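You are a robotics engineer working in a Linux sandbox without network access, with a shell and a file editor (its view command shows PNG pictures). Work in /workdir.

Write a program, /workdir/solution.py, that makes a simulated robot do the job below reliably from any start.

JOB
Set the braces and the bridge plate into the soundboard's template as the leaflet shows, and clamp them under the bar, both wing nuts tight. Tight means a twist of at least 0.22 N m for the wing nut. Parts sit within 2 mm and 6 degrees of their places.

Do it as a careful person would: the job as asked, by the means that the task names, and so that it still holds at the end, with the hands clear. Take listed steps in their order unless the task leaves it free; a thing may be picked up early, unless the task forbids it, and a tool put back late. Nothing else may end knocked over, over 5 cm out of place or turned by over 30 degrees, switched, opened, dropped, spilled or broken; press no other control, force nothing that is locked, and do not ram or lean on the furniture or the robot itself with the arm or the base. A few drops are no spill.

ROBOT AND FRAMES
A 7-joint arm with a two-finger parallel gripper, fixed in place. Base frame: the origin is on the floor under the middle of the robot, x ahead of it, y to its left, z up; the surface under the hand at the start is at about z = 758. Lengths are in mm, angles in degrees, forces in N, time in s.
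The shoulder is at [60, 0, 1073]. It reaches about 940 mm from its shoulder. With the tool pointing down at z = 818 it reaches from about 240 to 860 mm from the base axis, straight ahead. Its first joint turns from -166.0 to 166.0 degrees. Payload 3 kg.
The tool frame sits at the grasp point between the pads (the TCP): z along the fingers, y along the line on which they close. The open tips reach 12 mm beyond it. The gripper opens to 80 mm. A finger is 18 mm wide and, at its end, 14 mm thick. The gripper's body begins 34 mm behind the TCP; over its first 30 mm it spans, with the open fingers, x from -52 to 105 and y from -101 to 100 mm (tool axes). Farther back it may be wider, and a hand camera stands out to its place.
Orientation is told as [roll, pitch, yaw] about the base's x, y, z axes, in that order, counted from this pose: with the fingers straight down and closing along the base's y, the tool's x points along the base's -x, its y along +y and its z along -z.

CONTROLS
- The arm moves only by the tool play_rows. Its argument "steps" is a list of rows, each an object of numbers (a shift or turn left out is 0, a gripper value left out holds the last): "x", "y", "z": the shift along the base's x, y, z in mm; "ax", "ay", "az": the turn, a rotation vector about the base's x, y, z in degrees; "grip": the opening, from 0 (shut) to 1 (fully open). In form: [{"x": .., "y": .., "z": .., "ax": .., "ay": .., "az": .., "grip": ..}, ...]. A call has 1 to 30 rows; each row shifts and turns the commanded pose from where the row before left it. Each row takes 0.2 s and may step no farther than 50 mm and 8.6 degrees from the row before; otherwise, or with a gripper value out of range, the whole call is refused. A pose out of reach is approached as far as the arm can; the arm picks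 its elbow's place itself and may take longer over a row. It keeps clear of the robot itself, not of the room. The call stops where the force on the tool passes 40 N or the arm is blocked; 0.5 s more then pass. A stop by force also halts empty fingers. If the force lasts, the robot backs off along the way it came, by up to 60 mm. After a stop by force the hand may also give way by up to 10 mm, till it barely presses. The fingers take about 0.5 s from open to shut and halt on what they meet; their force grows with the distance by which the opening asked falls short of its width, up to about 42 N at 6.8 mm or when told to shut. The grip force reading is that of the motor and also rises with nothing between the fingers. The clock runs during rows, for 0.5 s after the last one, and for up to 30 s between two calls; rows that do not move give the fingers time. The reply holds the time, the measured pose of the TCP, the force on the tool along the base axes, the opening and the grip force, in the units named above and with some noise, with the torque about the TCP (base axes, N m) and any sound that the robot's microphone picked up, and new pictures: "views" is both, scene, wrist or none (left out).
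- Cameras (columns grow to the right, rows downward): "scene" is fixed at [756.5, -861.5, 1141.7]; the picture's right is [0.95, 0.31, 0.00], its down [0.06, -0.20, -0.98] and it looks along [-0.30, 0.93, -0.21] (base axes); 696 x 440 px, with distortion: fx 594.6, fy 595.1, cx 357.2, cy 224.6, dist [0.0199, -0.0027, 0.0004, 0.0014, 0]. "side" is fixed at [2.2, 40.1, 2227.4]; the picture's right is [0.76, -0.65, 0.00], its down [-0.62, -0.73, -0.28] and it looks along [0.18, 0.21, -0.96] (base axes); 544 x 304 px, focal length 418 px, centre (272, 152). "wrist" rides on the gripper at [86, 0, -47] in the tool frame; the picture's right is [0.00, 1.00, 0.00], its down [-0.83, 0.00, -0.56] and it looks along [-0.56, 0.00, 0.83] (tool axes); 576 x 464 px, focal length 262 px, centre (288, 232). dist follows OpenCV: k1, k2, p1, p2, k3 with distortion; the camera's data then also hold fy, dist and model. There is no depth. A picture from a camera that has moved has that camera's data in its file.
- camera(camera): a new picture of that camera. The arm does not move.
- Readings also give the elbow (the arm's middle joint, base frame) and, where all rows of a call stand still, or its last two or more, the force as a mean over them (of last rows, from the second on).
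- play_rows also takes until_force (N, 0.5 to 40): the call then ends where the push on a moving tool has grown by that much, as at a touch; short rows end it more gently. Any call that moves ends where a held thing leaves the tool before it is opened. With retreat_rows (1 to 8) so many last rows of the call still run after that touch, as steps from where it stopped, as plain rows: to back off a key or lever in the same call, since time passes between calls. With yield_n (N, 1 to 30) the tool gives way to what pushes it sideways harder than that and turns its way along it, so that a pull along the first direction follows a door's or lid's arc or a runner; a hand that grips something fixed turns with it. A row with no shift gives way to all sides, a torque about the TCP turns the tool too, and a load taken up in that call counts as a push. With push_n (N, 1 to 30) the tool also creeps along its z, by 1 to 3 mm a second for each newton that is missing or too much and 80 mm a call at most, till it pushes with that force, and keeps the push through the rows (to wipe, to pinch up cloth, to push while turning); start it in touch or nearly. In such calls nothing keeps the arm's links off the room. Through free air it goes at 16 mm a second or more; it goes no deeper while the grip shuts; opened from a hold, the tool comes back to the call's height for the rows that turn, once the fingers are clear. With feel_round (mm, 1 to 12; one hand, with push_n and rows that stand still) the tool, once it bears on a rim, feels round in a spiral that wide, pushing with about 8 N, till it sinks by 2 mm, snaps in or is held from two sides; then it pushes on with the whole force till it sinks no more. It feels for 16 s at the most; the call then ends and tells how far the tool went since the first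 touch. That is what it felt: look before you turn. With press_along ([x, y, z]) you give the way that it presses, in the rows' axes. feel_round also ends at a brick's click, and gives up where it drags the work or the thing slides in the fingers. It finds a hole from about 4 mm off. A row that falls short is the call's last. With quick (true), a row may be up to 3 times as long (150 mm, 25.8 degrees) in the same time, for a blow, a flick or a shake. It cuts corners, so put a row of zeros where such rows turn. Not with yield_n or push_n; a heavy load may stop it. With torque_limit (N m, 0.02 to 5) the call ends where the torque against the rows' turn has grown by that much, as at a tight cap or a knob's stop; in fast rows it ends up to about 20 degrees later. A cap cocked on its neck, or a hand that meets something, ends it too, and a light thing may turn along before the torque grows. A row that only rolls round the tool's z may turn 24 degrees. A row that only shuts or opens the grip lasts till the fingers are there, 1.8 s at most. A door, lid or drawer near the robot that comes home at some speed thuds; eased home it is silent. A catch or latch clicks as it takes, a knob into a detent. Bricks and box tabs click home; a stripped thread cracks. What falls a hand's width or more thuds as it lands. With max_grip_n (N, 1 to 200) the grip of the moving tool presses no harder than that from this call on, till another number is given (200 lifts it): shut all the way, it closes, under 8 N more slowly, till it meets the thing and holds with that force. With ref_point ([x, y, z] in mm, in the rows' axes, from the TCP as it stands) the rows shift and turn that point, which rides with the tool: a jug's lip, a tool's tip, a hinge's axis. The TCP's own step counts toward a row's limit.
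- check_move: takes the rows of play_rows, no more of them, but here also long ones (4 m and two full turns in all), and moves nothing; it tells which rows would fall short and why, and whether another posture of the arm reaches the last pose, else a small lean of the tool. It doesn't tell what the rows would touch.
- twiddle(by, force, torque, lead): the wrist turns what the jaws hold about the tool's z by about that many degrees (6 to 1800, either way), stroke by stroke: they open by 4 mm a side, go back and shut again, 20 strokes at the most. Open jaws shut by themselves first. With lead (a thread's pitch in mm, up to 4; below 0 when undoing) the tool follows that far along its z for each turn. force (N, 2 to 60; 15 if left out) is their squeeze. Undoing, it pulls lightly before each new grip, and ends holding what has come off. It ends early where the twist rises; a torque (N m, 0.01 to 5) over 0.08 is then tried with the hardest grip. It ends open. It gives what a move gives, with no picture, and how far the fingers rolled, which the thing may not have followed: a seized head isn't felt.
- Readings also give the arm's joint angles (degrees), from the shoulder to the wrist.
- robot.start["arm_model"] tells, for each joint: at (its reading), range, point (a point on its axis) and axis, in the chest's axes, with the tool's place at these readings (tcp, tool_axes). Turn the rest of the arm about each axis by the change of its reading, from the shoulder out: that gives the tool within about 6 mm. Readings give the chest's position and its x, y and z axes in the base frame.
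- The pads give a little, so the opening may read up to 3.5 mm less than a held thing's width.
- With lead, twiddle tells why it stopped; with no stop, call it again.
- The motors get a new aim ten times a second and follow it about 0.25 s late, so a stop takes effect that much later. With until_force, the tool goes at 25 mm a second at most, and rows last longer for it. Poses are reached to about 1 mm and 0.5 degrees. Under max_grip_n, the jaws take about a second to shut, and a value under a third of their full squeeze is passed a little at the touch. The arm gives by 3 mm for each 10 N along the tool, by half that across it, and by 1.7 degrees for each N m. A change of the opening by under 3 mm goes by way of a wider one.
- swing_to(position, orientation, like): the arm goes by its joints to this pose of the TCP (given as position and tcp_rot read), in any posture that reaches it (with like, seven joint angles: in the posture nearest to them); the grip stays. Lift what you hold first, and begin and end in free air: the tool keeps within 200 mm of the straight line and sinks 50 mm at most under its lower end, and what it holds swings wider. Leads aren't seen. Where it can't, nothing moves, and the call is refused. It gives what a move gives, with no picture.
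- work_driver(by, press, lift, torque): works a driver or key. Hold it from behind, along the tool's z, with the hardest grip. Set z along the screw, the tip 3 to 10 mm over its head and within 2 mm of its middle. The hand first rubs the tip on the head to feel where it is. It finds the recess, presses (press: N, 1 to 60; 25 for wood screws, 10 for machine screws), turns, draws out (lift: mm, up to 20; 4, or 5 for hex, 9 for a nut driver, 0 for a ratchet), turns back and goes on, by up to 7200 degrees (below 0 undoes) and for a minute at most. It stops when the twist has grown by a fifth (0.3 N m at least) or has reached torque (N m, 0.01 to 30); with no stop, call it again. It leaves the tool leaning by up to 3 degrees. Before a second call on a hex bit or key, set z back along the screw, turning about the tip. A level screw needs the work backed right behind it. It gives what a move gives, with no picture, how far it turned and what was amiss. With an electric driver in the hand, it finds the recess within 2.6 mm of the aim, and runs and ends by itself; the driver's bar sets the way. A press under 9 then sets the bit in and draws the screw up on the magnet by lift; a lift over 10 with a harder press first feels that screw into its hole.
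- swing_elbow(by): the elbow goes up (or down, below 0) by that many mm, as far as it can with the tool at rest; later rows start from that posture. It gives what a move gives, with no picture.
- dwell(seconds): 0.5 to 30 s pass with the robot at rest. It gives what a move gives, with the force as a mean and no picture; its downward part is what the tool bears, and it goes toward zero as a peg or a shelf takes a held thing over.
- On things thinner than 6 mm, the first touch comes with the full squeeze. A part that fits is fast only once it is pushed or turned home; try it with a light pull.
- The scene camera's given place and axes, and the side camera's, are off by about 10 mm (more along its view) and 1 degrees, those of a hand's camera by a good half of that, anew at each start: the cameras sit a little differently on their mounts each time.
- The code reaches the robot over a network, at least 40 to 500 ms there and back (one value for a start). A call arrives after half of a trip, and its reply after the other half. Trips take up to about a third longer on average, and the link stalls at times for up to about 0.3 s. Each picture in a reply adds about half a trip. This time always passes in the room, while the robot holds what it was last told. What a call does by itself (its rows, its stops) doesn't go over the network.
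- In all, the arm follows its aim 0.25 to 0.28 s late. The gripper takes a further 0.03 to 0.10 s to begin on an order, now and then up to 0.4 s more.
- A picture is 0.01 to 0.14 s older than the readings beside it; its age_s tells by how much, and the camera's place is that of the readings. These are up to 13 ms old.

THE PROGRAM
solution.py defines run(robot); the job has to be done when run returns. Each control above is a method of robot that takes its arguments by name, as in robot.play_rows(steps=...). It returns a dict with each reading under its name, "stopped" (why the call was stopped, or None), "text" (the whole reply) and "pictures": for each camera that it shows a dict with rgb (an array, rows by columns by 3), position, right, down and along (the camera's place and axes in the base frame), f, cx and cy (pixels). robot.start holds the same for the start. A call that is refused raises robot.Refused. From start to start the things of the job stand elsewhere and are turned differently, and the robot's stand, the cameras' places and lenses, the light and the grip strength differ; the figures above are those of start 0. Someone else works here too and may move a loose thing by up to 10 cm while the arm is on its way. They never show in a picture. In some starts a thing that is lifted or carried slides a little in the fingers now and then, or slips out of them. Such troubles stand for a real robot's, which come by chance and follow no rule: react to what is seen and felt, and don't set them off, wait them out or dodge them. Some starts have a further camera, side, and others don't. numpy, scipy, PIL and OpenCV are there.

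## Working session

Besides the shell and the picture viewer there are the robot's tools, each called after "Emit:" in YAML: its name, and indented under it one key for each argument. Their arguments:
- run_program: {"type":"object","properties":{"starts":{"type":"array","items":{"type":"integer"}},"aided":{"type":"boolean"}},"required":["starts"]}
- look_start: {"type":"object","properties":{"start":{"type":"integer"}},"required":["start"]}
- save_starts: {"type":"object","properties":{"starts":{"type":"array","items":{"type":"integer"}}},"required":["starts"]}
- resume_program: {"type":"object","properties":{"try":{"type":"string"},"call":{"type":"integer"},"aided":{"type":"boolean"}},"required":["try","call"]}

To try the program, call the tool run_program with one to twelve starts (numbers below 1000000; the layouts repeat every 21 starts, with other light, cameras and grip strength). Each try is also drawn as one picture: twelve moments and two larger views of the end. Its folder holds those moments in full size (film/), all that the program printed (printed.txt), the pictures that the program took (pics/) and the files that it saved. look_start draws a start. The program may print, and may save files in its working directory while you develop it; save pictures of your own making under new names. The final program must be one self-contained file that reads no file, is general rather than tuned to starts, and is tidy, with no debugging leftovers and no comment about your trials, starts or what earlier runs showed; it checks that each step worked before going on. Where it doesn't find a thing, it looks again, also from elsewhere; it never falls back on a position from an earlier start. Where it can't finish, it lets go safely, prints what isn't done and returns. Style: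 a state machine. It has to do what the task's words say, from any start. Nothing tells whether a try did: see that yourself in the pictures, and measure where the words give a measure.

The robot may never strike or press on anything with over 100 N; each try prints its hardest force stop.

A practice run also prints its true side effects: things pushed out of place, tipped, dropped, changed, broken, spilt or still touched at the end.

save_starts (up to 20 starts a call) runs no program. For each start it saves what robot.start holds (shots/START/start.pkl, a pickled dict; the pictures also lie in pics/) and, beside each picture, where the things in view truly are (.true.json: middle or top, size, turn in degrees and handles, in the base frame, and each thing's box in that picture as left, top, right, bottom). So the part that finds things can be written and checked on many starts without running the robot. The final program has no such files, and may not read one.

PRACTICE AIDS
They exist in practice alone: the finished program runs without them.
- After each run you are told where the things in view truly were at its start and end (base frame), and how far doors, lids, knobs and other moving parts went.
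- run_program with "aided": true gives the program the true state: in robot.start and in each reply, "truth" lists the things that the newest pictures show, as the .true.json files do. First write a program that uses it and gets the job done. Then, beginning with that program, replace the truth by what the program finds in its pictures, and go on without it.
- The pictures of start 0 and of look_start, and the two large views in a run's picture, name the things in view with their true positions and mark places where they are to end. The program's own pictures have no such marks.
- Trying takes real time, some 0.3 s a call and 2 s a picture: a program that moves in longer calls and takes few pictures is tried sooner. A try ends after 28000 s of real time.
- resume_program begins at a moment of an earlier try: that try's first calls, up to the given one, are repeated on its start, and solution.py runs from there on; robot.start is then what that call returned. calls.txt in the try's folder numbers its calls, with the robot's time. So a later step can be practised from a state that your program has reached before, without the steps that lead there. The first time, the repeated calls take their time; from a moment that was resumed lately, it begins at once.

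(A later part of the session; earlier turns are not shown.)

```bash
cd /workdir && cat dev/src/10_model.py dev/src/20_view.py dev/src/30_fit.py
```

```text
"""Dry fit of a soundboard: set the bridge plate and the braces, then clamp them under the bar.

Lengths are in mm and angles in degrees. Poses are 4 x 4 matrices. Once the hand camera is
calibrated they are given in the board frame: its origin lies on the bench under the middle of
the work board, x points to the neck end, y to the side of the red dot, and z up.
"""
from collections import namedtuple
from contextlib import suppress
from dataclasses import dataclass, replace
from functools import cache, cached_property
from itertools import product

import cv2
import numpy as np
from numpy.linalg import inv, norm
from scipy.ndimage import gaussian_filter1d, map_coordinates
from scipy.optimize import least_squares
from scipy.spatial.transform import Rotation


class Trouble(Exception):
    """A step did not work."""


# ---------------------------------------------------------------------------- geometry

def pose(x=0.0, y=0.0, z=0.0, yaw=0.0, pitch=0.0, roll=0.0):
    matrix = np.eye(4)
    matrix[:3, :3] = Rotation.from_euler('xyz', [roll, pitch, yaw], degrees=True).as_matrix()
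    matrix[:3, 3] = x, y, z
    return matrix


def motion(step):
    """The pose of a shift and a rotation vector, given as six numbers."""
    matrix = np.eye(4)
    matrix[:3, :3] = Rotation.from_rotvec(step[3:], degrees=True).as_matrix()
    matrix[:3, 3] = step[:3]
    return matrix


def step_between(start, end):
    """The shift and the rotation vector from one pose to another, in their common frame."""
    turn = Rotation.from_matrix(end[:3, :3] @ start[:3, :3].T).as_rotvec(degrees=True)
    return np.r_[end[:3, 3] - start[:3, 3], turn]


def stepped(start, step):
    """The inverse of step_between."""
    end = motion(step)
    end[:3, :3] = end[:3, :3] @ start[:3, :3]
    end[:3, 3] += start[:3, 3]
    return end


def raised(start, height):
    return pose(z=height) @ start


def apply(matrix, points):
    return np.asarray(points, float) @ matrix[:3, :3].T + matrix[:3, 3]


def bearing(vector):
    return float(np.degrees(np.arctan2(vector[1], vector[0])))


def wrap(angle):
    return (angle + 180) % 360 - 180


def rectangle(length, width):
    return np.array([[-1, -1], [1, -1], [1, 1], [-1, 1]]) * [length / 2, width / 2]


def circle(radius, corners):
    angles = np.arange(corners) * 2 * np.pi / corners
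    return radius * np.c_[np.cos(angles), np.sin(angles)]


def at_height(points, z):
    return np.c_[points, np.broadcast_to(z, len(points))]


def lattice(xs, ys, zs, spacing):
    """Points that fill a box."""
    axes = [np.linspace(low, high, int(np.ceil((high - low) / spacing)) + 1)
            for low, high in (xs, ys, zs)]
    return np.stack(np.meshgrid(*axes), -1).reshape(-1, 3)


class Prism:
    """A convex polygon drawn out along a vector."""

    def __init__(self, polygon, extent):
        polygon = np.asarray(polygon, float)
        n = len(polygon)
        self.corners = np.r_[polygon, polygon + extent]
        faces = [range(n), range(n, 2 * n)]
        faces += [(i, (i + 1) % n, n + (i + 1) % n, n + i) for i in range(n)]
        self.faces = [self.corners[list(face)] for face in faces]
        normals = []
        for face in self.faces:
            normal = np.cross(face[1] - face[0], face[2] - face[1])
            outward = np.sign(normal @ (face.mean(0) - self.corners.mean(0)))
            normals.append(normal * outward / norm(normal))
        self.normals = np.array(normals)
        # Each edge: its two corners and its two faces.
        self.edges = [edge for i in range(n) for edge in (
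            (i, (i + 1) % n, 0, 2 + i), (n + i, n + (i + 1) % n, 1, 2 + i),
            (i, n + i, 2 + i, 2 + (i - 1) % n))]

    def moved(self, matrix):
        polygon, far_end = np.split(apply(matrix, self.corners), 2)
        return Prism(polygon, far_end[0] - polygon[0])


def slab(outline, bottom, top):
    return Prism(at_height(outline, bottom), (0, 0, top - bottom))


def upright(profile, width):
    """A prism whose profile stands in the x-z plane."""
    return Prism([(x, -width / 2, z) for x, z in profile], (0, width, 0))


# ---------------------------------------------------------------------------- the kit

@dataclass(frozen=True, eq=False)
class Kind:
    """A kind of part. Its frame: x along its length, the origin in the middle of its underside."""
    name: str
    length: float
    width: float
    height: float
    solids: tuple
    colour: str = 'spruce'
    mark: str = None
    toppled_from: 'Kind' = None
    tilt: float = 0.0       # of a toppled nut's axis, from the vertical toward x

    def top(self, x):
        """Its height at x along its length."""
        if self.colour != 'spruce' or self.toppled_from:
            return self.height
        half = self.length / 2
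        return float(np.interp(abs(x), [half - taper(self.length), half], [self.height, BRACE_END]))


def taper(length):
    return min(38.0, 0.3 * length)


def brace_profile(length, height):
    end, flat = length / 2, length / 2 - taper(length)
    return np.array([(-end, 0), (end, 0), (end, BRACE_END), (flat, height), (-flat, height),
                     (-end, BRACE_END)])


def brace(name, length, width, height, mark=None):
    solids = [upright(brace_profile(length, height), width)]
    if mark:
        solids.append(slab(rectangle(16, width) + (MARK_X, 0), height - 6, height))
    return Kind(name, length, width, height, tuple(solids), mark=mark)


def set_down(solids, turn):
    """A turn, raised so that the solids turned by it touch the floor."""
    return raised(turn, -min(apply(turn, solid.corners)[:, 2].min() for solid in solids))


def toppled_nut(tilt, roll):
    turn = set_down(NUT.solids, pose(roll=roll) @ pose(pitch=tilt) @ pose(z=-HUB_HEIGHT, yaw=90))
    solids = tuple(solid.moved(turn) for solid in NUT.solids)
    size = np.ptp(np.concatenate([solid.corners for solid in solids]), axis=0)
    return Kind(NUT.name, *np.round(size).astype(int).tolist(), solids, NUT.colour, None, NUT, tilt)


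@cache
def postures(kind):
    """A kind of part, upright and as it may lie after a fall.

    A tall brace lies on its side (its foot toward -y) or on its back, a nut on both wings or on one.
    """
    if kind is NUT:
        return [kind, toppled_nut(123, 0), toppled_nut(90, 20), toppled_nut(90, -20)]
    if kind.colour != 'spruce' or kind.width > kind.height:
        return [kind]
    name, length, width, height = kind.name, kind.length, kind.width, kind.height
    on_side = slab(brace_profile(length, height) - (0, height / 2), 0, width)
    on_back = upright((0, height) - brace_profile(length, height), width)
    return [kind, Kind(name, length, height, width, (on_side,), toppled_from=kind),
            Kind(name, length, width, height, (on_back,), toppled_from=kind)]


def plate_outline(margin=0.0):
    long, short = 60 + margin * 2.41, 36 + margin * 0.41
    return np.array([(-long, -12 - margin), (long, -12 - margin),
                     (short, 12 + margin), (-short, 12 + margin)])


def wing(side):
    return upright([(side * x, z) for x, z in
                    [(7, 0.8), (11.8, 3.1), (18.9, 12.3), (18.5, 18.5), (14, 18.9), (7, 9.6)]], 2.8)


BRACE_END = 7.0
MARK_X, NOTCH_X, NOTCH_DEPTH = 66.0, 30.0, 8.0
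HUB_HEIGHT = 9.5
RED = brace('red-marked cross brace', 230, 8, 16, 'red')
BLUE = brace('blue-marked cross brace', 230, 8, 16, 'blue')
SHOULDER = brace('wide shoulder brace', 160, 12, 16)
LONG_BAR = brace('long tone bar', 150, 8, 16)
SHORT_BAR = brace('short tone bar', 118, 8, 16)
GRAFT = brace('flat neck graft', 96, 18, 9)
FINGER = brace('finger brace', 40, 7, 13)
PLATE = Kind('bridge plate', 120, 24, 5, (slab(plate_outline(), 0, 5),), 'red')
CLAMP = Kind('clamp bar', 434, 28, 18, (slab(rectangle(434, 28), 0, 18),), 'brown')
NUT = Kind('wing nut', 38, 16, 19, (slab(circle(8, 12), 0, HUB_HEIGHT), wing(1), wing(-1)), 'steel')
REST = Kind('bridge plate rest', 100, 36, 14,
            (slab(rectangle(100, 36), 0, 4),
             *(slab(rectangle(5, 28) + (x, 0), 4, 14) for x in (-26, 26))), 'brown')

LEAFLET_SLOPE = 0.51
BOARD_TOP, SLOT_FLOOR, TEMPLATE_TOP, BLOCK_TOP, STUD_TOP = 18.0, 20.5, 24.0, 36.2, 68.0
SLOT_PLAY = 0.5
STUD_X = (-202.0, 202.0)
BOARD_SIZE = (450, 284)
FIXTURE = [slab(rectangle(*BOARD_SIZE), 0, BOARD_TOP),
           *(slab(rectangle(24, 28) + (x, 0), BOARD_TOP, BLOCK_TOP) for x in STUD_X),
           *(slab(circle(4, 8) + (x, 0), BLOCK_TOP, STUD_TOP) for x in STUD_X)]
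HALF_TEMPLATE = np.array([(-175, 30), (-171, 60), (-150, 99), (-120, 122), (-90, 129), (-50, 127), (-25, 117),
                          (25, 87), (48, 82), (120, 96), (148, 89), (166, 71), (174, 35)])
TEMPLATE = np.r_[HALF_TEMPLATE, HALF_TEMPLATE[::-1] * (1, -1)]
SOUND_HOLE = circle(34, 24) + (76, 0)
THREAD_PITCH = 1.25
DOTS = {'red': np.array([60, 59.5, TEMPLATE_TOP]), 'blue': np.array([60, -59.5, TEMPLATE_TOP])}
CROSSING = np.array([18.05, 0.0])

# The leaflet's order. Within its last step for braces the low graft goes first, since a finger
# does not fit between the two.
SLOTS = [
    (PLATE, pose(-48, 0, SLOT_FLOOR, -90)),
    (RED, pose(-3.16, -21.21, SLOT_FLOOR, 45)),
    (BLUE, pose(-3.16, 21.21, SLOT_FLOOR, -45)),
    (LONG_BAR, pose(-98, 6, SLOT_FLOOR, -75)),
    (SHORT_BAR, pose(-130, -14, SLOT_FLOOR, -72)),
    (FINGER, pose(-30.7, 92.7, SLOT_FLOOR, 45)),
    (FINGER, pose(-2.44, 64.43, SLOT_FLOOR, 45)),
    (FINGER, pose(-30.7, -92.7, SLOT_FLOOR, -45)),
    (FINGER, pose(-2.44, -64.43, SLOT_FLOOR, -45)),
    (GRAFT, pose(153.1, 0, SLOT_FLOOR, 90)),
    (SHOULDER, pose(126.1, 0, SLOT_FLOOR, 90)),
]
CLAMP_SEAT = pose(z=BLOCK_TOP)


@dataclass(eq=False)
class Thing:
    """A part as it was last seen."""
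    kind: Kind
    pose: np.ndarray

    @property
    def corners(self):
        return [apply(self.pose, solid.corners) for solid in self.kind.solids]

    @property
    def stance(self):
        """Its pose without any tilt about its length, as it will be between the pads."""
        middle, axis = pose(z=self.kind.height / 2), self.pose[:3, 0]
        return pose(*(self.pose @ middle)[:3, 3], bearing(axis), -np.degrees(np.arcsin(axis[2]))) @ inv(middle)

    @property
    def underside(self):
        x, y = self.kind.length / 2, self.kind.width / 2
        return apply(self.pose, lattice((-x, x), (-y, y), (0, 0), 4))


# ---------------------------------------------------------------------------- the hand

DOWN = np.diag([-1.0, 1.0, -1.0, 1.0])
NOMINAL_MOUNT = np.array([[0, -0.8267, -0.5626, 85.7], [1, 0, 0, 0],
                          [0, -0.5626, 0.8267, -47.3], [0, 0, 0, 1]])
FULL_GAP = 80.0
TIP = 12.2
PAD_HALF_WIDTH = 9.0
# Sections of a finger: z, its inner and its outer face from the pad, and half of its width.
FINGER_LEVELS = [(TIP, 0, 14, 9), (-7, 0, 15, 9), (-26, 4, 28, 11), (-45, 0, 28, 12)]


def hand_pose(x, y, z, heading, pitch=0.0, roll=0.0):
    """The tool pointing down, its camera looking toward the heading."""
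    return pose(x, y, z, heading, pitch, roll) @ DOWN


def heading_and_lean(tool):
    """Splits a tool pose into a turn about the vertical and a lean (a rotation vector)."""
    axis = np.cross([0, 0, -1.0], tool[:3, 2])
    lean = axis / max(norm(axis), 1e-9) * np.degrees(np.arccos(np.clip(-tool[2, 2], -1, 1)))
    level = Rotation.from_rotvec(-lean, degrees=True).apply(-tool[:3, 0])
    return bearing(level), lean


def finger_blocks(gap):
    """Convex pieces that enclose the two fingers, as corner points in the tool frame."""
    return [np.array([(sx * half, side * (gap / 2 + y), z) for z, inner, outer, half in pair
                      for y in (inner, outer) for sx in (-1, 1)])
            for side in (-1, 1) for pair in zip(FINGER_LEVELS, FINGER_LEVELS[1:])]


# ---------------------------------------------------------------------------- pictures

class View:
    """A picture of the hand camera, with the camera's pose.

    The robot works that pose out from a stated mount, which differs from the true one.
    """

    def __init__(self, shot, gap, stated_mount, board, mount):
        self.rgb = np.ascontiguousarray(shot['rgb'])
        self.focal = np.array([shot['f'], shot.get('fy', shot['f'])], float)
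        self.centre = np.array([shot['cx'], shot['cy']], float) - 0.5
        self.lens = np.c_[np.r_[np.diag(self.focal), [[0, 0]]], np.r_[self.centre, 1]]
        if np.any(shot.get('dist', 0)):
            self.rgb = cv2.undistort(self.rgb, self.lens, np.array(shot['dist'], float))
        reported = np.eye(4)
        axes = np.c_[shot['right'], shot['down'], shot['along']]
        reported[:3, :3] = Rotation.from_matrix(axes).as_matrix()
        reported[:3, 3] = shot['position']
        self.tool_in_base = reported @ inv(stated_mount)
        self.gap, self.stated_mount = gap, stated_mount
        self.locate(board, mount)

    def locate(self, board, mount):
        self.tool = inv(board) @ self.tool_in_base
        self.camera = self.tool @ mount
        self.eye = self.camera[:3, 3]
        for name in ('open_area', 'fixture', 'tint', 'bare'):
            self.__dict__.pop(name, None)

    def project(self, points):
        local = (np.asarray(points, float) - self.eye) @ self.camera[:3, :3]
        return local[..., :2] / np.maximum(local[..., 2:], 1e-3) * self.focal + self.centre

    def ground(self, pixel, z):
        """The point at height z that a pixel shows."""
        ray = self.camera[:3, :3] @ np.r_[(pixel - self.centre) / self.focal, 1]
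        return self.eye + ray * (z - self.eye[2]) / min(ray[2], -1e-3)

    def silhouette(self, point_sets, grow=0):
        """The mask of the convex hulls of some sets of points."""
        mask = np.zeros(self.rgb.shape[:2], np.uint8)
        for points in point_sets:
            depth = (points - self.eye) @ self.camera[:3, 2]
            if depth.max() < 10:
                continue
            near, far = points[depth < 10], points[depth >= 10]
            cuts = [a + (b - a) * (10 - da) / (db - da) for a, da in zip(near, depth[depth < 10])
                    for b, db in zip(far, depth[depth >= 10])]
            pixels = self.project(np.array([*far, *cuts]))
            hull = cv2.convexHull(np.round(pixels * 8).astype(np.int32))
            cv2.fillConvexPoly(mask, hull, 1, shift=3)
        return grown(mask, grow)

    @cached_property
    def open_area(self):
        """The pixels that the hand itself does not cover."""
        blocks = finger_blocks(self.gap) + [lattice((-32, 32), (-100, 100), (-60, -34), 200)]
        area = ~self.silhouette([apply(self.tool, block) for block in blocks], 3)
        area[:3] = area[-3:] = area[:, :3] = area[:, -3:] = False
        return area

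    @cached_property
    def lab(self):
        return cv2.cvtColor(self.rgb.astype(np.float32) / 255, cv2.COLOR_RGB2Lab)

    @cached_property
    def log_rgb(self):
        return np.log(cv2.GaussianBlur(self.rgb.astype(np.float32), (0, 0), 0.6) + 12)

    @cached_property
    def fixture(self):
        """The pixels of the work board and its studs."""
< truncated lines 385-538 >
...norm(spot - expected) < 70:
            matches.append((view, np.array([dot, dot]), np.eye(2), np.array([spot, spot])))
    if len(matches) < 6:
        raise Trouble('the dots on the template are not seen')
    x = least_squares(misfit, np.zeros(10), args=(matches,), loss='soft_l1').x
    for reach in (3, 2, 1.5):
        for view in views:
            view.locate(*unpack(x))
        matches = [(view, *match_template(view, reach)[:3]) for view in views]
        x = least_squares(misfit, x, args=(matches,), loss='cauchy', f_scale=0.3).x
    errors = np.abs(misfit(x, matches))
    if np.sum(errors < 0.6) < 100 * len(views):
        raise Trouble('the template does not match the pictures')
    return unpack(x)


# ---------------------------------------------------------------------------- fitting parts

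def outline(thing, eye):
    """Points on a thing's silhouette and on the rim of its upper faces, in its own frame.

    Each comes with its tangent, an inward vector and whether it lies on that rim.
    """
    eye = apply(inv(thing.pose), eye)
    samples = []
    for solid in thing.kind.solids:
        facing = np.array([(eye - face[0]) @ n > 0 for face, n in zip(solid.faces, solid.normals)])
        upper = facing & (solid.normals @ thing.pose[2, :3] > 0.7) & (not thing.kind.tilt)
        for first, second, left, right in solid.edges:
            rim = upper[left] != upper[right]
            if rim or facing[left] != facing[right]:
                a, b = solid.corners[[first, second]]
                count = int(max(np.sqrt(norm(b - a)), norm(b - a) / 12))
                face = left if (upper if rim else facing)[left] else right
                inward = solid.faces[face].mean(0) - (a + b) / 2
                samples += [(a + (b - a) * (k + 1) / (count + 1), (b - a) / norm(b - a), inward, rim)
                            for k in range(count)]
    return [np.array(column) for column in zip(*samples)]


def four_sides(kind, points, tangents):
    """Masks that sort the points of an outline into the two ends and the two flanks."""
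    end = np.abs(points[:, 0]) > (6 if kind.colour == 'steel' else kind.length / 2 - 1)
    if kind is PLATE:
        end |= np.abs(tangents[:, 1]) > 0.5
    return [end & (points[:, 0] > 0), end & (points[:, 0] < 0),
            ~end & (points[:, 1] > 0), ~end & (points[:, 1] <= 0)]


Match = namedtuple('Match', 'points tangents rim normals pixels strength')


def match_outline(thing, view, reach):
    """Looks for a thing's outline in a view."""
    points, tangents, inward, rim = outline(thing, view.eye)
    turn = thing.pose[:3, :3].T
    places = apply(thing.pose, points)
    pixels, normals = image_normals(view, places, tangents @ turn, inward @ turn)
    in_slot = np.all(np.abs(places - (0, 0, SLOT_FLOOR)) < (170, 120, 2.5), axis=1)
    seen = sample(view.open_area, pixels) & ~in_slot
    if len(thing.kind.solids) > 1:
        seen &= rim | ~sample(view.silhouette(thing.corners), pixels - 2 * normals)
    return Match(points[seen], tangents[seen], rim[seen], normals[seen],
                 *find_edges(view, pixels[seen], normals[seen], reach))


def fit(thing, views, slack, reaches=(3, 2, 1.5)):
    """Moves a thing onto its edges in some views, and tells how well they bear it out (0 to 1).

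    The slack is the likely error of its shift and turn, along its own axes.
    """
    def misfit(x):
        place = thing.pose @ motion(x * slack)
        return np.concatenate([
            np.sum((view.project(apply(place, match.points)) - match.pixels) * match.normals, axis=1)
            for view, match in zip(views, matches)])

    x = np.zeros(6)
    for reach in reaches:
        moved = Thing(thing.kind, thing.pose @ motion(x * slack))
        matches = [match_outline(moved, view, reach) for view in views]
        points, tangents, rim, _, _, strength = map(np.concatenate, zip(*matches))
        weight = (strength > 4) * np.where(rim, 1, 0.5)
        if np.count_nonzero(weight) < 6:
            return thing, 0.0
        x = least_squares(lambda x: np.r_[misfit(x) * weight, 0.3 * x], x,
                          loss='cauchy', f_scale=0.5, max_nfev=12).x
    borne = (weight > 0) & (np.abs(misfit(x)) < 0.9)
    shares = [max((borne[group].sum() + 0.5) / (group.sum() + 1)
                  for group in (side, side & rim, side & ~rim) if group.sum() >= side.sum() / 3)
              for side in four_sides(thing.kind, points, tangents)]
    return Thing(thing.kind, thing.pose @ motion(x * slack)), float(np.prod(shares) ** 0.5)


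def near_views(views, point):
    """The views that show a point best."""
    on_board = point[2] >= BOARD_TOP
    showing = [view for view in views
               if view.shows(point[None], view.open_area & (on_board | ~view.fixture))[0]]
    return sorted(showing, key=lambda view: norm((view.eye - point) * (1.5, 1.5, 1)))[:3]


def views_of(thing, views):
    """The views that show a thing's two ends best."""
    ends = apply(thing.pose, [(side * 0.4 * thing.kind.length, 0, 0) for side in (-1, 1)])
    return list(dict.fromkeys(view for end in ends for view in near_views(views, end)))


def tint_at(views, points):
    """The median tint of some points."""
    values = [sample(view.tint, view.project(points))[view.shows(points)] for view in views]
    values = np.concatenate([np.zeros((0, 2)), *values])
    return np.median(values, axis=0) if len(values) else np.full(2, np.nan)


def core(thing):
    """Points well inside a thing, solid by solid."""
    return [np.concatenate([corners.mean(0) + share * (corners - corners.mean(0))
                            for share in (0.3, 0.6)]) for corners in thing.corners]


def filling(thing, views):
    """The share of a thing's emptiest solid that is seen to cover the bench."""
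    shares = []
    for points in core(thing):
        seen = sum(view.shows(points).sum() for view in views)
        covered = sum(view.shows(points, view.open_area & ~view.bare).sum() for view in views)
        shares.append(covered / max(seen, 1))
    return min(shares)


def has_colour(thing, views):
    red, blue = tint_at(views, core(thing)[0])
    ranges = {'spruce': (0.05, 0.42, -0.32, 0.2), 'brown': (0.22, 0.62, -0.3, 0.05),
              'red': (0.42, 1.5, -0.3, 0.2)}[thing.kind.colour]
    return ranges[0] < red < ranges[1] and ranges[2] < blue < ranges[3]


def has_mark(thing, views):
    """Whether a cross brace shows its mark at the right end."""
    red, blue = tint_at(views, core(thing)[1])
    return red > 0.5 if thing.kind.mark == 'red' else blue > 0.25


# ---------------------------------------------------------------------------- the bench

MAP_ORIGIN, MAP_SHAPE = np.array([-720.0, -340.0]), (760, 1440)
ON_FLAT = (4, 4, 0, 0, 0, 4)


def on_map(view, image, z):
    """Lays an image onto the map, whose cells are 1 mm wide, at a height."""
    homography = view.lens @ (inv(view.camera) @ pose(*MAP_ORIGIN, z))[:3, [0, 1, 3]]
    blend = cv2.INTER_NEAREST if image.dtype == np.uint8 else cv2.INTER_LINEAR
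    return cv2.warpPerspective(image, homography, MAP_SHAPE[::-1], flags=cv2.WARP_INVERSE_MAP | blend)


def carve(views, z):
    """Maps of where the views show room, and where matter, at a height."""
    free, filled = np.zeros((2, *MAP_SHAPE), bool)
    for view in views:
        labels = np.where(view.bare, 1, 2 * ~view.fixture) * view.open_area
        cells = on_map(view, labels.astype(np.uint8), z)
        free |= cells == 1
        filled |= cells == 2
    return free, filled & ~free


def footprint(point_sets, grow=0):
    """The map of the convex hulls of some sets of points."""
    mask = np.zeros(MAP_SHAPE, np.uint8)
    for points in point_sets:
        hull = cv2.convexHull(np.round((points[:, :2] - MAP_ORIGIN) * 8).astype(np.int32))
        cv2.fillConvexPoly(mask, hull, 1, shift=3)
    return grown(mask, grow)


def find_leaflet(free):
    """The leaflet stands behind the board, where a straight edge of its width hides the bench."""
    border = np.array([(x, 0) for x in np.linspace(-200, 200, 21)] +
                      [(x, y) for x in (-210, 210) for y in (8, 16, 24, 32)], float)
    inward = np.where(border[:, 1:] == 0, (0, 1), -np.sign(border) * (1, 0))
    room = cv2.GaussianBlur(free.astype(np.float32), (0, 0), 2)
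    places = lattice((-200, 200), (140, 330), (0, 0), 2)[:, None, :2] - MAP_ORIGIN
    best = []
    for yaw in range(-25, 26):
        turn = pose(yaw=yaw)[:2, :2].T
        inner, outer = (sample(room, places + (border + side * inward) @ turn) for side in (3, -3))
        score = np.mean(outer - inner, axis=1)
        best.append((score.max(), yaw, *(places[score.argmax(), 0] + MAP_ORIGIN)))
    score, yaw, x, y = max(best)
    if score < 0.3:
        raise Trouble('the leaflet is not seen')
    return pose(x, y, 0, yaw)


def blob_directions(blob):
    """The directions of a blob's long straight borders."""
    contour = max(cv2.findContours(blob, cv2.RETR_EXTERNAL, cv2.CHAIN_APPROX_NONE)[0], key=len)
    box = cv2.boxPoints(cv2.minAreaRect(contour))
    corners = cv2.approxPolyDP(contour, 2.5, True)[:, 0]
    sides = sorted(np.roll(corners, -1, 0) - corners, key=norm, reverse=True)
    directions = [bearing(max(box[1] - box[0], box[2] - box[1], key=norm))]
    for side in sides:
        if norm(side) > 25 and all(abs(wrap(2 * (bearing(side) - d))) > 8 for d in directions):
            directions.append(bearing(side))
    return directions[:4]


def guesses(kind, blob, free, origin):
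    """Poses in which a kind of part would fill a blob of the map."""
    merit = blob.astype(np.float32) - 2 * free
    centre = np.array(blob.shape[::-1]) / 2
    length, width = (REST.length, PLATE.width) if kind is PLATE else (kind.length, kind.width)
    places = []
    for yaw in blob_directions(blob):
        turn = cv2.getRotationMatrix2D(tuple(centre), yaw, 1)
        level = cv2.warpAffine(merit, turn, blob.shape[::-1])
        means = cv2.blur(cv2.GaussianBlur(level, (0, 0), 2.5), (length | 1, width | 1),
                         borderType=cv2.BORDER_CONSTANT)
        _, best, _, peak = cv2.minMaxLoc(means)
        if best > 0.0:
            x, y = origin + cv2.invertAffineTransform(turn) @ (*peak, 1)
            flips = (0, 180) if kind.mark or kind is PLATE else (0,)
            heights = (REST.height, 0) if kind is PLATE else (0,)
            places += [pose(x, y, z, yaw + flip) for flip in flips for z in heights]
    return places


def find_nuts(views, region, floor):
    """A wing nut's flanks mirror the bench, so it is found by the grey ring round its hole."""
    ring = np.zeros((13, 13), np.uint8)
    ring[tuple(np.round(circle(6, 6) + 6).astype(int).T)] = 1
    total, weight = np.zeros((2, *MAP_SHAPE), np.float32)
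    rows, columns = np.ogrid[:MAP_SHAPE[0], :MAP_SHAPE[1]]
    for view in views:
        x, y = view.eye[:2] - MAP_ORIGIN
        steep = (view.eye[2] ** 2 / (view.eye[2] ** 2 + (columns - x) ** 2 + (rows - y) ** 2)) ** 2
        light = cv2.blur(on_map(view, view.log_rgb[..., 0], floor + HUB_HEIGHT), (2, 2))
        seen = on_map(view, grown(view.open_area, -8).astype(np.uint8), floor + HUB_HEIGHT) * steep
        total += seen * np.clip(cv2.erode(light, ring) - light, 0, 0.6)
        weight += seen
    merit = cv2.GaussianBlur(total / (weight + 0.2), (0, 0), 1) * grown(region, -7)
    peaks = np.argwhere((merit > 0.06) & (merit == cv2.dilate(merit, np.ones((15, 15)))))
    found = []
    for row, column in sorted(peaks, key=lambda peak: -merit[tuple(peak)])[:25]:
        centre = pose(*(MAP_ORIGIN + (column, row)), floor + HUB_HEIGHT)
        near = near_views(views, centre[:3, 3])
        hub, round_about = (tint_at(near, apply(centre, at_height(circle(radius, 12), z)))
                            for radius, z in ((6, 0), (17, -HUB_HEIGHT)))
        if 0.04 < hub[0] < 0.25 and 0.02 < hub[1] < 0.3 and np.abs(round_about).max() < 0.06:
            nuts = [Thing(NUT, centre @ pose(z=-HUB_HEIGHT, yaw=yaw)) for yaw in range(0, 180, 6)]
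            shown = np.array([wing_contrast(nut, near) for nut in nuts])
            nut = fit(nuts[shown.argmax()], near, (2, 2, 0, 0, 0, 4), (2, 1.5))[0]
            found.append((nut, min(1.0, 4 * np.sqrt(merit[row, column] * (shown.max() - np.median(shown))))))
    return found


def wing_contrast(nut, views):
    """How much the upper edges of both wings stand out from what lies beside them."""
    edge = np.array([(11, 0, 15), (13, 0, 18), (15, 0, 20), (16.5, 0, 20), (18, 0, 19.5)])
    contrasts = []
    for side in (-1, 1):
        points = [apply(nut.pose, edge * (side, 1, 1) + (0, y, 0)) for y in (0, -4, 4)]
        values = [[sample(view.log_rgb[..., 0], view.project(line)) for line in points] for view in views]
        on, left, right = np.moveaxis(values, 1, 0)
        contrasts.append(np.mean(np.clip(np.abs(on - (left + right) / 2), 0, 0.5)))
    return np.sqrt(np.prod(contrasts))


def find_things(views, wanted, region):
    """Finds parts of the wanted kinds (a list, with repeats) within a region of the map."""
    free, filled = carve(views, 3)
    filled = cv2.morphologyEx((filled & region).astype(np.uint8), cv2.MORPH_OPEN, np.ones((2, 2)))
    count, labels, stats, _ = cv2.connectedComponentsWithStats(grown(filled, 1).astype(np.uint8))
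    found = find_nuts(views, region, 0) if NUT in wanted else []
    for i in range(1, count):
        left, top, width, height, area = stats[i]
        size = int(np.hypot(width, height)) + 24
        corner = np.array([left + (width - size) // 2, top + (height - size) // 2])
        shift = np.c_[np.eye(2), -corner]
        blob, room = (cv2.warpAffine(mask.astype(np.uint8), shift, (size, size))
                      for mask in (labels == i, free))
        for kind in dict.fromkeys(wanted):
            if kind is NUT or area < 0.15 * kind.length * kind.width or size < 0.8 * kind.length:
                continue
            things = [Thing(kind, place) for place in guesses(kind, blob, room, MAP_ORIGIN + corner)]
            for thing in things:
                near = views_of(thing, views)
                if near and filling(thing, near) > 0.5 and (not kind.mark or has_mark(thing, near)):
                    seen, support = fit(thing, near, ON_FLAT)
                    found.append((seen, support * (1 if has_colour(seen, near) else 0.5)))
    ranked = []
    for thing, support in found:
        cells = footprint(thing.corners, 3)
        blob_area = stats[np.setdiff1d(labels[cells], 0), 4].sum()
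        ranked.append((support * np.clip(1.5 * cells.sum() / (blob_area + 1), 0.5, 1), thing))
    things, taken = [], np.zeros(MAP_SHAPE, bool)
    for score, thing in sorted(ranked, key=lambda pair: -pair[0]):
        cells = footprint(thing.corners)
        needed = wanted.count(thing.kind) > sum(other.kind is thing.kind for other in things)
        if score > 0.3 and needed and taken[cells].mean() < 0.2:
            things.append(thing)
            taken |= cells
    return things
```

```bash
cd /workdir && sed -n 60,242p dev/src/20_view.py; cat dev/src/35_trace.py
```

```text
        area[:3] = area[-3:] = area[:, :3] = area[:, -3:] = False
        return area

    @cached_property
    def lab(self):
        return cv2.cvtColor(self.rgb.astype(np.float32) / 255, cv2.COLOR_RGB2Lab)

    @cached_property
    def log_rgb(self):
        return np.log(cv2.GaussianBlur(self.rgb.astype(np.float32), (0, 0), 0.6) + 12)

    @cached_property
    def fixture(self):
        """The pixels of the work board and its studs."""
        return self.silhouette([solid.corners for solid in FIXTURE], 2)

    @cached_property
    def tint(self):
        """How much redder, and how much bluer, each pixel is than the green bench."""
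        chroma = self.log_rgb[..., [0, 2]] - self.log_rgb[..., [1]]
        bench = self.silhouette([lattice((-540, 540), (-220, 260), (0, 0), 2000)])
        samples = chroma[bench & self.open_area & ~self.fixture]
        if len(samples) < 500:
            return np.ones_like(chroma)
        tone = np.median(samples[samples[:, 0] <= np.median(samples[:, 0])], axis=0)
        return chroma - np.median(samples[norm(samples - tone, axis=1) < 0.08], axis=0)

    @cached_property
    def bare(self):
        """The pixels that show the bare bench."""
        green = (np.abs(self.tint[..., 0]) < 0.075) & (np.abs(self.tint[..., 1]) < 0.1)
        green &= self.log_rgb[..., 0] < np.log(250 + 12)    # overexposed wood has the bench's tint
        light = self.log_rgb[..., 1]
        usual = (cv2.blur(light * green, (15, 15)) /
                 np.maximum(cv2.blur(green.astype(np.float32), (15, 15)), 1e-3))
        return green & (np.abs(light - usual) < 0.2)

    def shows(self, points, area=None):
        return sample(self.open_area if area is None else area, self.project(points))


def grown(mask, radius):
    """A mask dilated by a radius in pixels, or eroded if the radius is negative."""
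    kernel = cv2.getStructuringElement(cv2.MORPH_ELLIPSE, (2 * abs(radius) + 1,) * 2)
    return (cv2.dilate if radius >= 0 else cv2.erode)(mask.astype(np.uint8), kernel).astype(bool)


def sample(image, pixels):
    """The image's values at the nearest pixels; zero outside of it."""
    columns, rows = np.moveaxis(np.round(np.clip(pixels, -1, 1e4)).astype(int), -1, 0)
    inside = (columns >= 0) & (columns < image.shape[1]) & (rows >= 0) & (rows < image.shape[0])
    values = image[rows * inside, columns * inside]
    values[~inside] = 0
    return values


def find_edges(view, pixels, normals, reach, brighter=False):
    """Looks for an edge along each normal. Returns its pixel and its strength (0: none)."""
    offsets = np.arange(-reach - 2, reach + 2.01, 0.25)
    along = normals[:, ::-1] * [1, -1]
    line = pixels[:, None] + normals[:, None] * offsets[:, None]
    spots = np.stack([line + side * along[:, None] for side in (-0.7, 0.7)])
    spots = np.moveaxis(spots[..., ::-1], -1, 0)
    slopes = []
    for channel, weight in enumerate((1,) if brighter else (1, 2, 2)):
        profile = map_coordinates(view.lab[..., channel], spots, order=1, mode='nearest').mean(0)
        slopes.append(4 * weight * gaussian_filter1d(profile, 2.5, axis=1, order=1))
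    slope = slopes[0] if brighter else norm(slopes, axis=0)
    middle = slope[:, 8:-8]
    peaks = (middle >= slope[:, 7:-9]) & (middle > slope[:, 9:-7]) & (middle > 0)
    merit = peaks * np.sqrt(np.abs(middle)) * np.exp(-0.5 * (offsets[8:-8] / reach) ** 2)
    best, rows = merit.argmax(1) + 8, np.arange(len(pixels))
    before, at, after = (slope[rows, best + k] for k in (-1, 0, 1))
    fine = np.clip(0.5 * (before - after) / np.minimum(before - 2 * at + after, -1e-6), -1, 1)
    found = pixels + normals * (offsets[best] + 0.25 * fine)[:, None]
    return found, np.where(merit.max(1) > 0, at, 0)


def image_normals(view, points, tangents, inward):
    """Unit normals of projected edges, on the side where the inward vectors point."""
    pixels = view.project(points)
    along = view.project(points + 0.1 * tangents) - pixels
    normals = along[:, ::-1] * [-1, 1] / np.maximum(norm(along, axis=1, keepdims=True), 1e-9)
    side = np.sum(normals * (view.project(points + 0.1 * inward) - pixels), axis=1)
    return pixels, normals * np.where(side < 0, -1, 1)[:, None]


# ---------------------------------------------------------------------------- the template

def coloured_spots(view, colour):
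    """Pixels of small spots that are redder or bluer than what lies round them."""
    red, green, blue = np.moveaxis(view.log_rgb, -1, 0)
    tint = red - green if colour == 'red' else blue - red
    kernel = cv2.getStructuringElement(cv2.MORPH_RECT, (31, 31))
    excess = cv2.morphologyEx(tint, cv2.MORPH_TOPHAT, kernel)
    strong = (excess > 0.3) & (tint > (0.5 if colour == 'red' else 0.05)) & view.open_area
    strong &= view.lab[..., 0] > 18
    count, _, stats, centres = cv2.connectedComponentsWithStats(strong.astype(np.uint8))
    return [centres[i] for i in range(1, count)
            if 8 <= stats[i, 4] <= 700 and max(stats[i, 2:4]) <= 2.5 * min(stats[i, 2:4])]


def slot_rims():
    """Points along the slots' outlines, with tangents and normals that point into the slots."""
    points, tangents = [], []
    for kind, seat in SLOTS:
        outline = (plate_outline(SLOT_PLAY) if kind is PLATE else
                   rectangle(kind.length + 2 * SLOT_PLAY, kind.width + 2 * SLOT_PLAY))
        outline = apply(seat, at_height(outline, 0))
        for a, b in zip(outline, np.roll(outline, -1, 0)):
            length = norm(b - a)
            margin = 2.5 if length < 20 else 6
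            for s in np.linspace(margin, length - margin, max(2, int(length / 6))):
                points.append(a + (b - a) * s / length)
                tangents.append((b - a) / length)
    points, tangents = np.array(points), np.array(tangents)
    keep = norm(points[:, :2] - CROSSING, axis=1) > 13
    return points[keep], tangents[keep], np.cross([0, 0, 1], tangents[keep])


def match_template(view, reach):
    """Finds the borders of the slots' pale floors. Returns points, normals, pixels and a share."""
    points, tangents, inward = slot_rims()
    wall_seen = np.sum((view.eye - points) * inward, axis=1) > 0
    points[:, 2] = np.where(wall_seen, SLOT_FLOOR, TEMPLATE_TOP)
    seen = view.shows(points)
    pixels, normals = image_normals(view, points[seen], tangents[seen], inward[seen])
    found, strength = find_edges(view, pixels, normals, reach, brighter=True)
    good = strength > 4
    return points[seen][good], normals[good], found[good], good.sum() / max(seen.sum(), 100)


def spot_board(view):
    """The board's pose from a pair of dots whose surroundings match the template, or None."""
    best, best_share = None, 0.45
    for red, blue in product(coloured_spots(view, 'red'), coloured_spots(view, 'blue')):
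        drop = 100 * norm(DOTS['red'] - DOTS['blue']) / max(
            norm(view.ground(red, view.eye[2] - 100) - view.ground(blue, view.eye[2] - 100)), 1e-3)
        if not 680 < view.eye[2] - drop < 850:
            continue
        a, b = (view.ground(pixel, view.eye[2] - drop) for pixel in (red, blue))
        board = pose(*a, bearing(a - b) - 90) @ pose(*-DOTS['red'])
        view.locate(board, view.stated_mount)
        share = match_template(view, 2.5)[3]
        view.locate(np.eye(4), view.stated_mount)
        if share > best_share:
            best, best_share = board, share
    return best


def calibrate(views, board):
    """Finds the board's pose and the camera's true mount from several views of the template."""
    def unpack(x):
        return board @ pose(*x[:4]), views[0].stated_mount @ motion(x[4:])

    def misfit(x, matches):
        new_board, mount = unpack(x)
        errors = [x[4:] / [300, 300, 300, 30, 30, 30]]
        for view, points, normals, pixels in matches:
            view.locate(new_board, mount)
            errors.append(np.sum((view.project(points) - pixels) * normals, axis=1))
        return np.concatenate(errors)

    matches = []
    for view, (colour, dot) in product(views, DOTS.items()):
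        expected = view.project(dot)
        spot = min(coloured_spots(view, colour), key=lambda p: norm(p - expected), default=None)
        if spot is not None and norm(spot - expected) < 70:
            matches.append((view, np.array([dot, dot]), np.eye(2), np.array([spot, spot])))
    if len(matches) < 6:
        raise Trouble('the dots on the template are not seen')
    x = least_squares(misfit, np.zeros(10), args=(matches,), loss='soft_l1').x
    for reach in (3, 2, 1.5):
        for view in views:
            view.locate(*unpack(x))
        matches = [(view, *match_template(view, reach)[:3]) for view in views]
        x = least_squares(misfit, x, args=(matches,), loss='cauchy', f_scale=0.3).x
    errors = np.abs(misfit(x, matches))
    if np.sum(errors < 0.6) < 100 * len(views):
        raise Trouble('the template does not match the pictures')
    return unpack(x)


# ---------------------------------------------------------------------------- a strayed part

EDGE_BINS = 12
ANYHOW = (2, 2, 2, 3, 2, 3)
# Poses tried, their spreads in mm, the blur in pixels, and how many are kept.
SEARCH_ROUNDS = [(30000, (2, 5, 10, 20), 3, 100), (6000, (1, 2, 5), 2, 20), (3000, (0.5, 1), 1.5, 6)]


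def edge_distances(view):
    """Distances to the nearest edge, as one picture for each direction, one below the other."""
    smooth = cv2.GaussianBlur(view.lab * np.float32((1, 2, 2)), (0, 0), 0.8)
    across, down = (cv2.Sobel(smooth, cv2.CV_32F, *order) for order in ((1, 0), (0, 1)))
    channel = (across ** 2 + down ** 2).argmax(2)[..., None]
    across, down = (np.take_along_axis(slope, channel, 2)[..., 0] for slope in (across, down))
    edges = cv2.Canny(across.astype(np.int16), down.astype(np.int16), 10, 20, L2gradient=True) > 0
    direction = np.degrees(np.arctan2(across, -down))
    askew = [np.abs(wrap(2 * direction - 360 * k / EDGE_BINS)) > 36 for k in range(EDGE_BINS)]
    return np.concatenate([cv2.distanceTransform(np.uint8(~edges | mask), cv2.DIST_L2, 5) for mask in askew])


def settle(kind, places, terrain):
    """The poses in which a part would rest on the terrain at some places (x, y, yaw)."""
    along = np.linspace(3 - kind.length / 2, kind.length / 2 - 3, max(kind.length // 6, 9))
    axes = np.c_[np.cos(np.radians(places[:, 2])), np.sin(np.radians(places[:, 2]))]
    ground = sample(terrain, places[:, None, :2] + along[:, None] * axes[:, None] - MAP_ORIGIN)
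    slopes = np.linspace(-1, 1, 21) * np.abs(np.linspace(-1, 1, 21)) * min(0.6, 40 / kind.length)
    heights = np.array([(ground - slope * along).max(1) + abs(slope) for slope in slopes])
    pitch = -np.degrees(np.arctan(slopes[heights.argmin(0)]))
    poses = np.tile(np.eye(4), (len(places), 1, 1))
    poses[:, :3, :3] = Rotation.from_euler('yz', np.c_[pitch, places[:, 2]], degrees=True).as_matrix()
    poses[:, :3, 3] = np.c_[places[:, :2], heights.min(0)]
    return poses


def can_rest(thing, terrain):
    """Whether a thing is fairly level, below the studs' tops and no deeper than a slot allows."""
    points = thing.underside
    sunk = np.median(sample(terrain, points[:, :2] - MAP_ORIGIN) - points[:, 2])
    return thing.pose[2, 2] > 0.7 and thing.pose[2, 3] < STUD_TOP + 4 and sunk < 5.5


def edge_merit(kind, poses, views, distances, blur):
    """How near the rim of a part's top comes to edges in the views, for many poses."""
    points, tangents, _, _ = outline(Thing(kind, np.eye(4)), (0, 0, 1e4))
    sides = [np.flatnonzero(side) for side in four_sides(kind, points, tangents)]
    shares = []
    for side in (side[::len(side) // 6 + 1] for side in sides):
        rim, ahead = (np.swapaxes(poses[:, :3, :3] @ local.T + poses[:, :3, 3:], 1, 2)
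                      for local in (points[side], points[side] + tangents[side]))
        near, seen = 0.1, 1
        for view, distance in zip(views, distances):
            pixels = view.project(rim)
            shown = sample(view.open_area, pixels)
            right, down = np.moveaxis(view.project(ahead) - pixels, -1, 0)
            pixels[..., 1] += np.round(np.arctan2(down, right) / np.pi * EDGE_BINS) % EDGE_BINS * len(view.rgb)
            near += np.sum(shown / (1 + (sample(distance, pixels) / blur) ** 2), axis=1)
            seen += shown.sum(1)
        shares.append(near / seen)
    return np.sqrt(shares[0] * shares[1]) * shares[2] * shares[3]


def trace(kind, trail, views, terrain):
    """Searches round a trail of poses for a part at rest. Returns it and its support."""
    chance = np.random.default_rng(0)
    ground = cv2.dilate(terrain, np.ones((7, 7)))
    distances = [edge_distances(view) for view in views]
    step = np.array([1, 1, 115 / kind.length])
    found = []
    for posture in postures(kind):
        places = np.array([(*place[:2, 3], bearing(place[:3, 0]) + flip) for place in trail
                           for flip in ((0, 180) if posture.toppled_from else (0,))])
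        for count, spreads, blur, keep in SEARCH_ROUNDS:
            scatter = chance.normal(size=(count, 3)) * chance.choice(spreads, (count, 1))
            places = chance.choice(places, count) + scatter * step
            poses = settle(posture, places, ground)
            order = np.argsort(-edge_merit(posture, poses, views, distances, blur))
            distinct = np.unique(np.round(places[order] / (6 * step)), axis=0, return_index=True)[1]
            best = order[np.sort(distinct)[:keep]]
            places, poses = places[best], poses[best]
        found += [fit(Thing(posture, place), views, ANYHOW, (5, 3, 2, 1.5)) for place in poses]
    found = [(thing, support * min(2 * filling(thing, views), 1) * can_rest(thing, terrain))
             for thing, support in found]
    thing, support = max(found, key=lambda pair: pair[1] * (pair[0].pose[2, 2] ** 4 if kind is NUT else 1))
    if thing.kind.mark:
        ways = [thing, Thing(kind, thing.pose @ pose(yaw=180))]
        thing = max(ways, key=lambda way: mark_strength(way, views))
    return thing, support


def mark_strength(thing, views):
    """How strongly a cross brace shows the colour of its mark at the mark's place."""
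    pixels = [sample(view.log_rgb, view.project(core(thing)[1])) for view in views]
    red, green, blue = np.concatenate(pixels).mean(0)
    return red - green if thing.kind.mark == 'red' else blue - red
```

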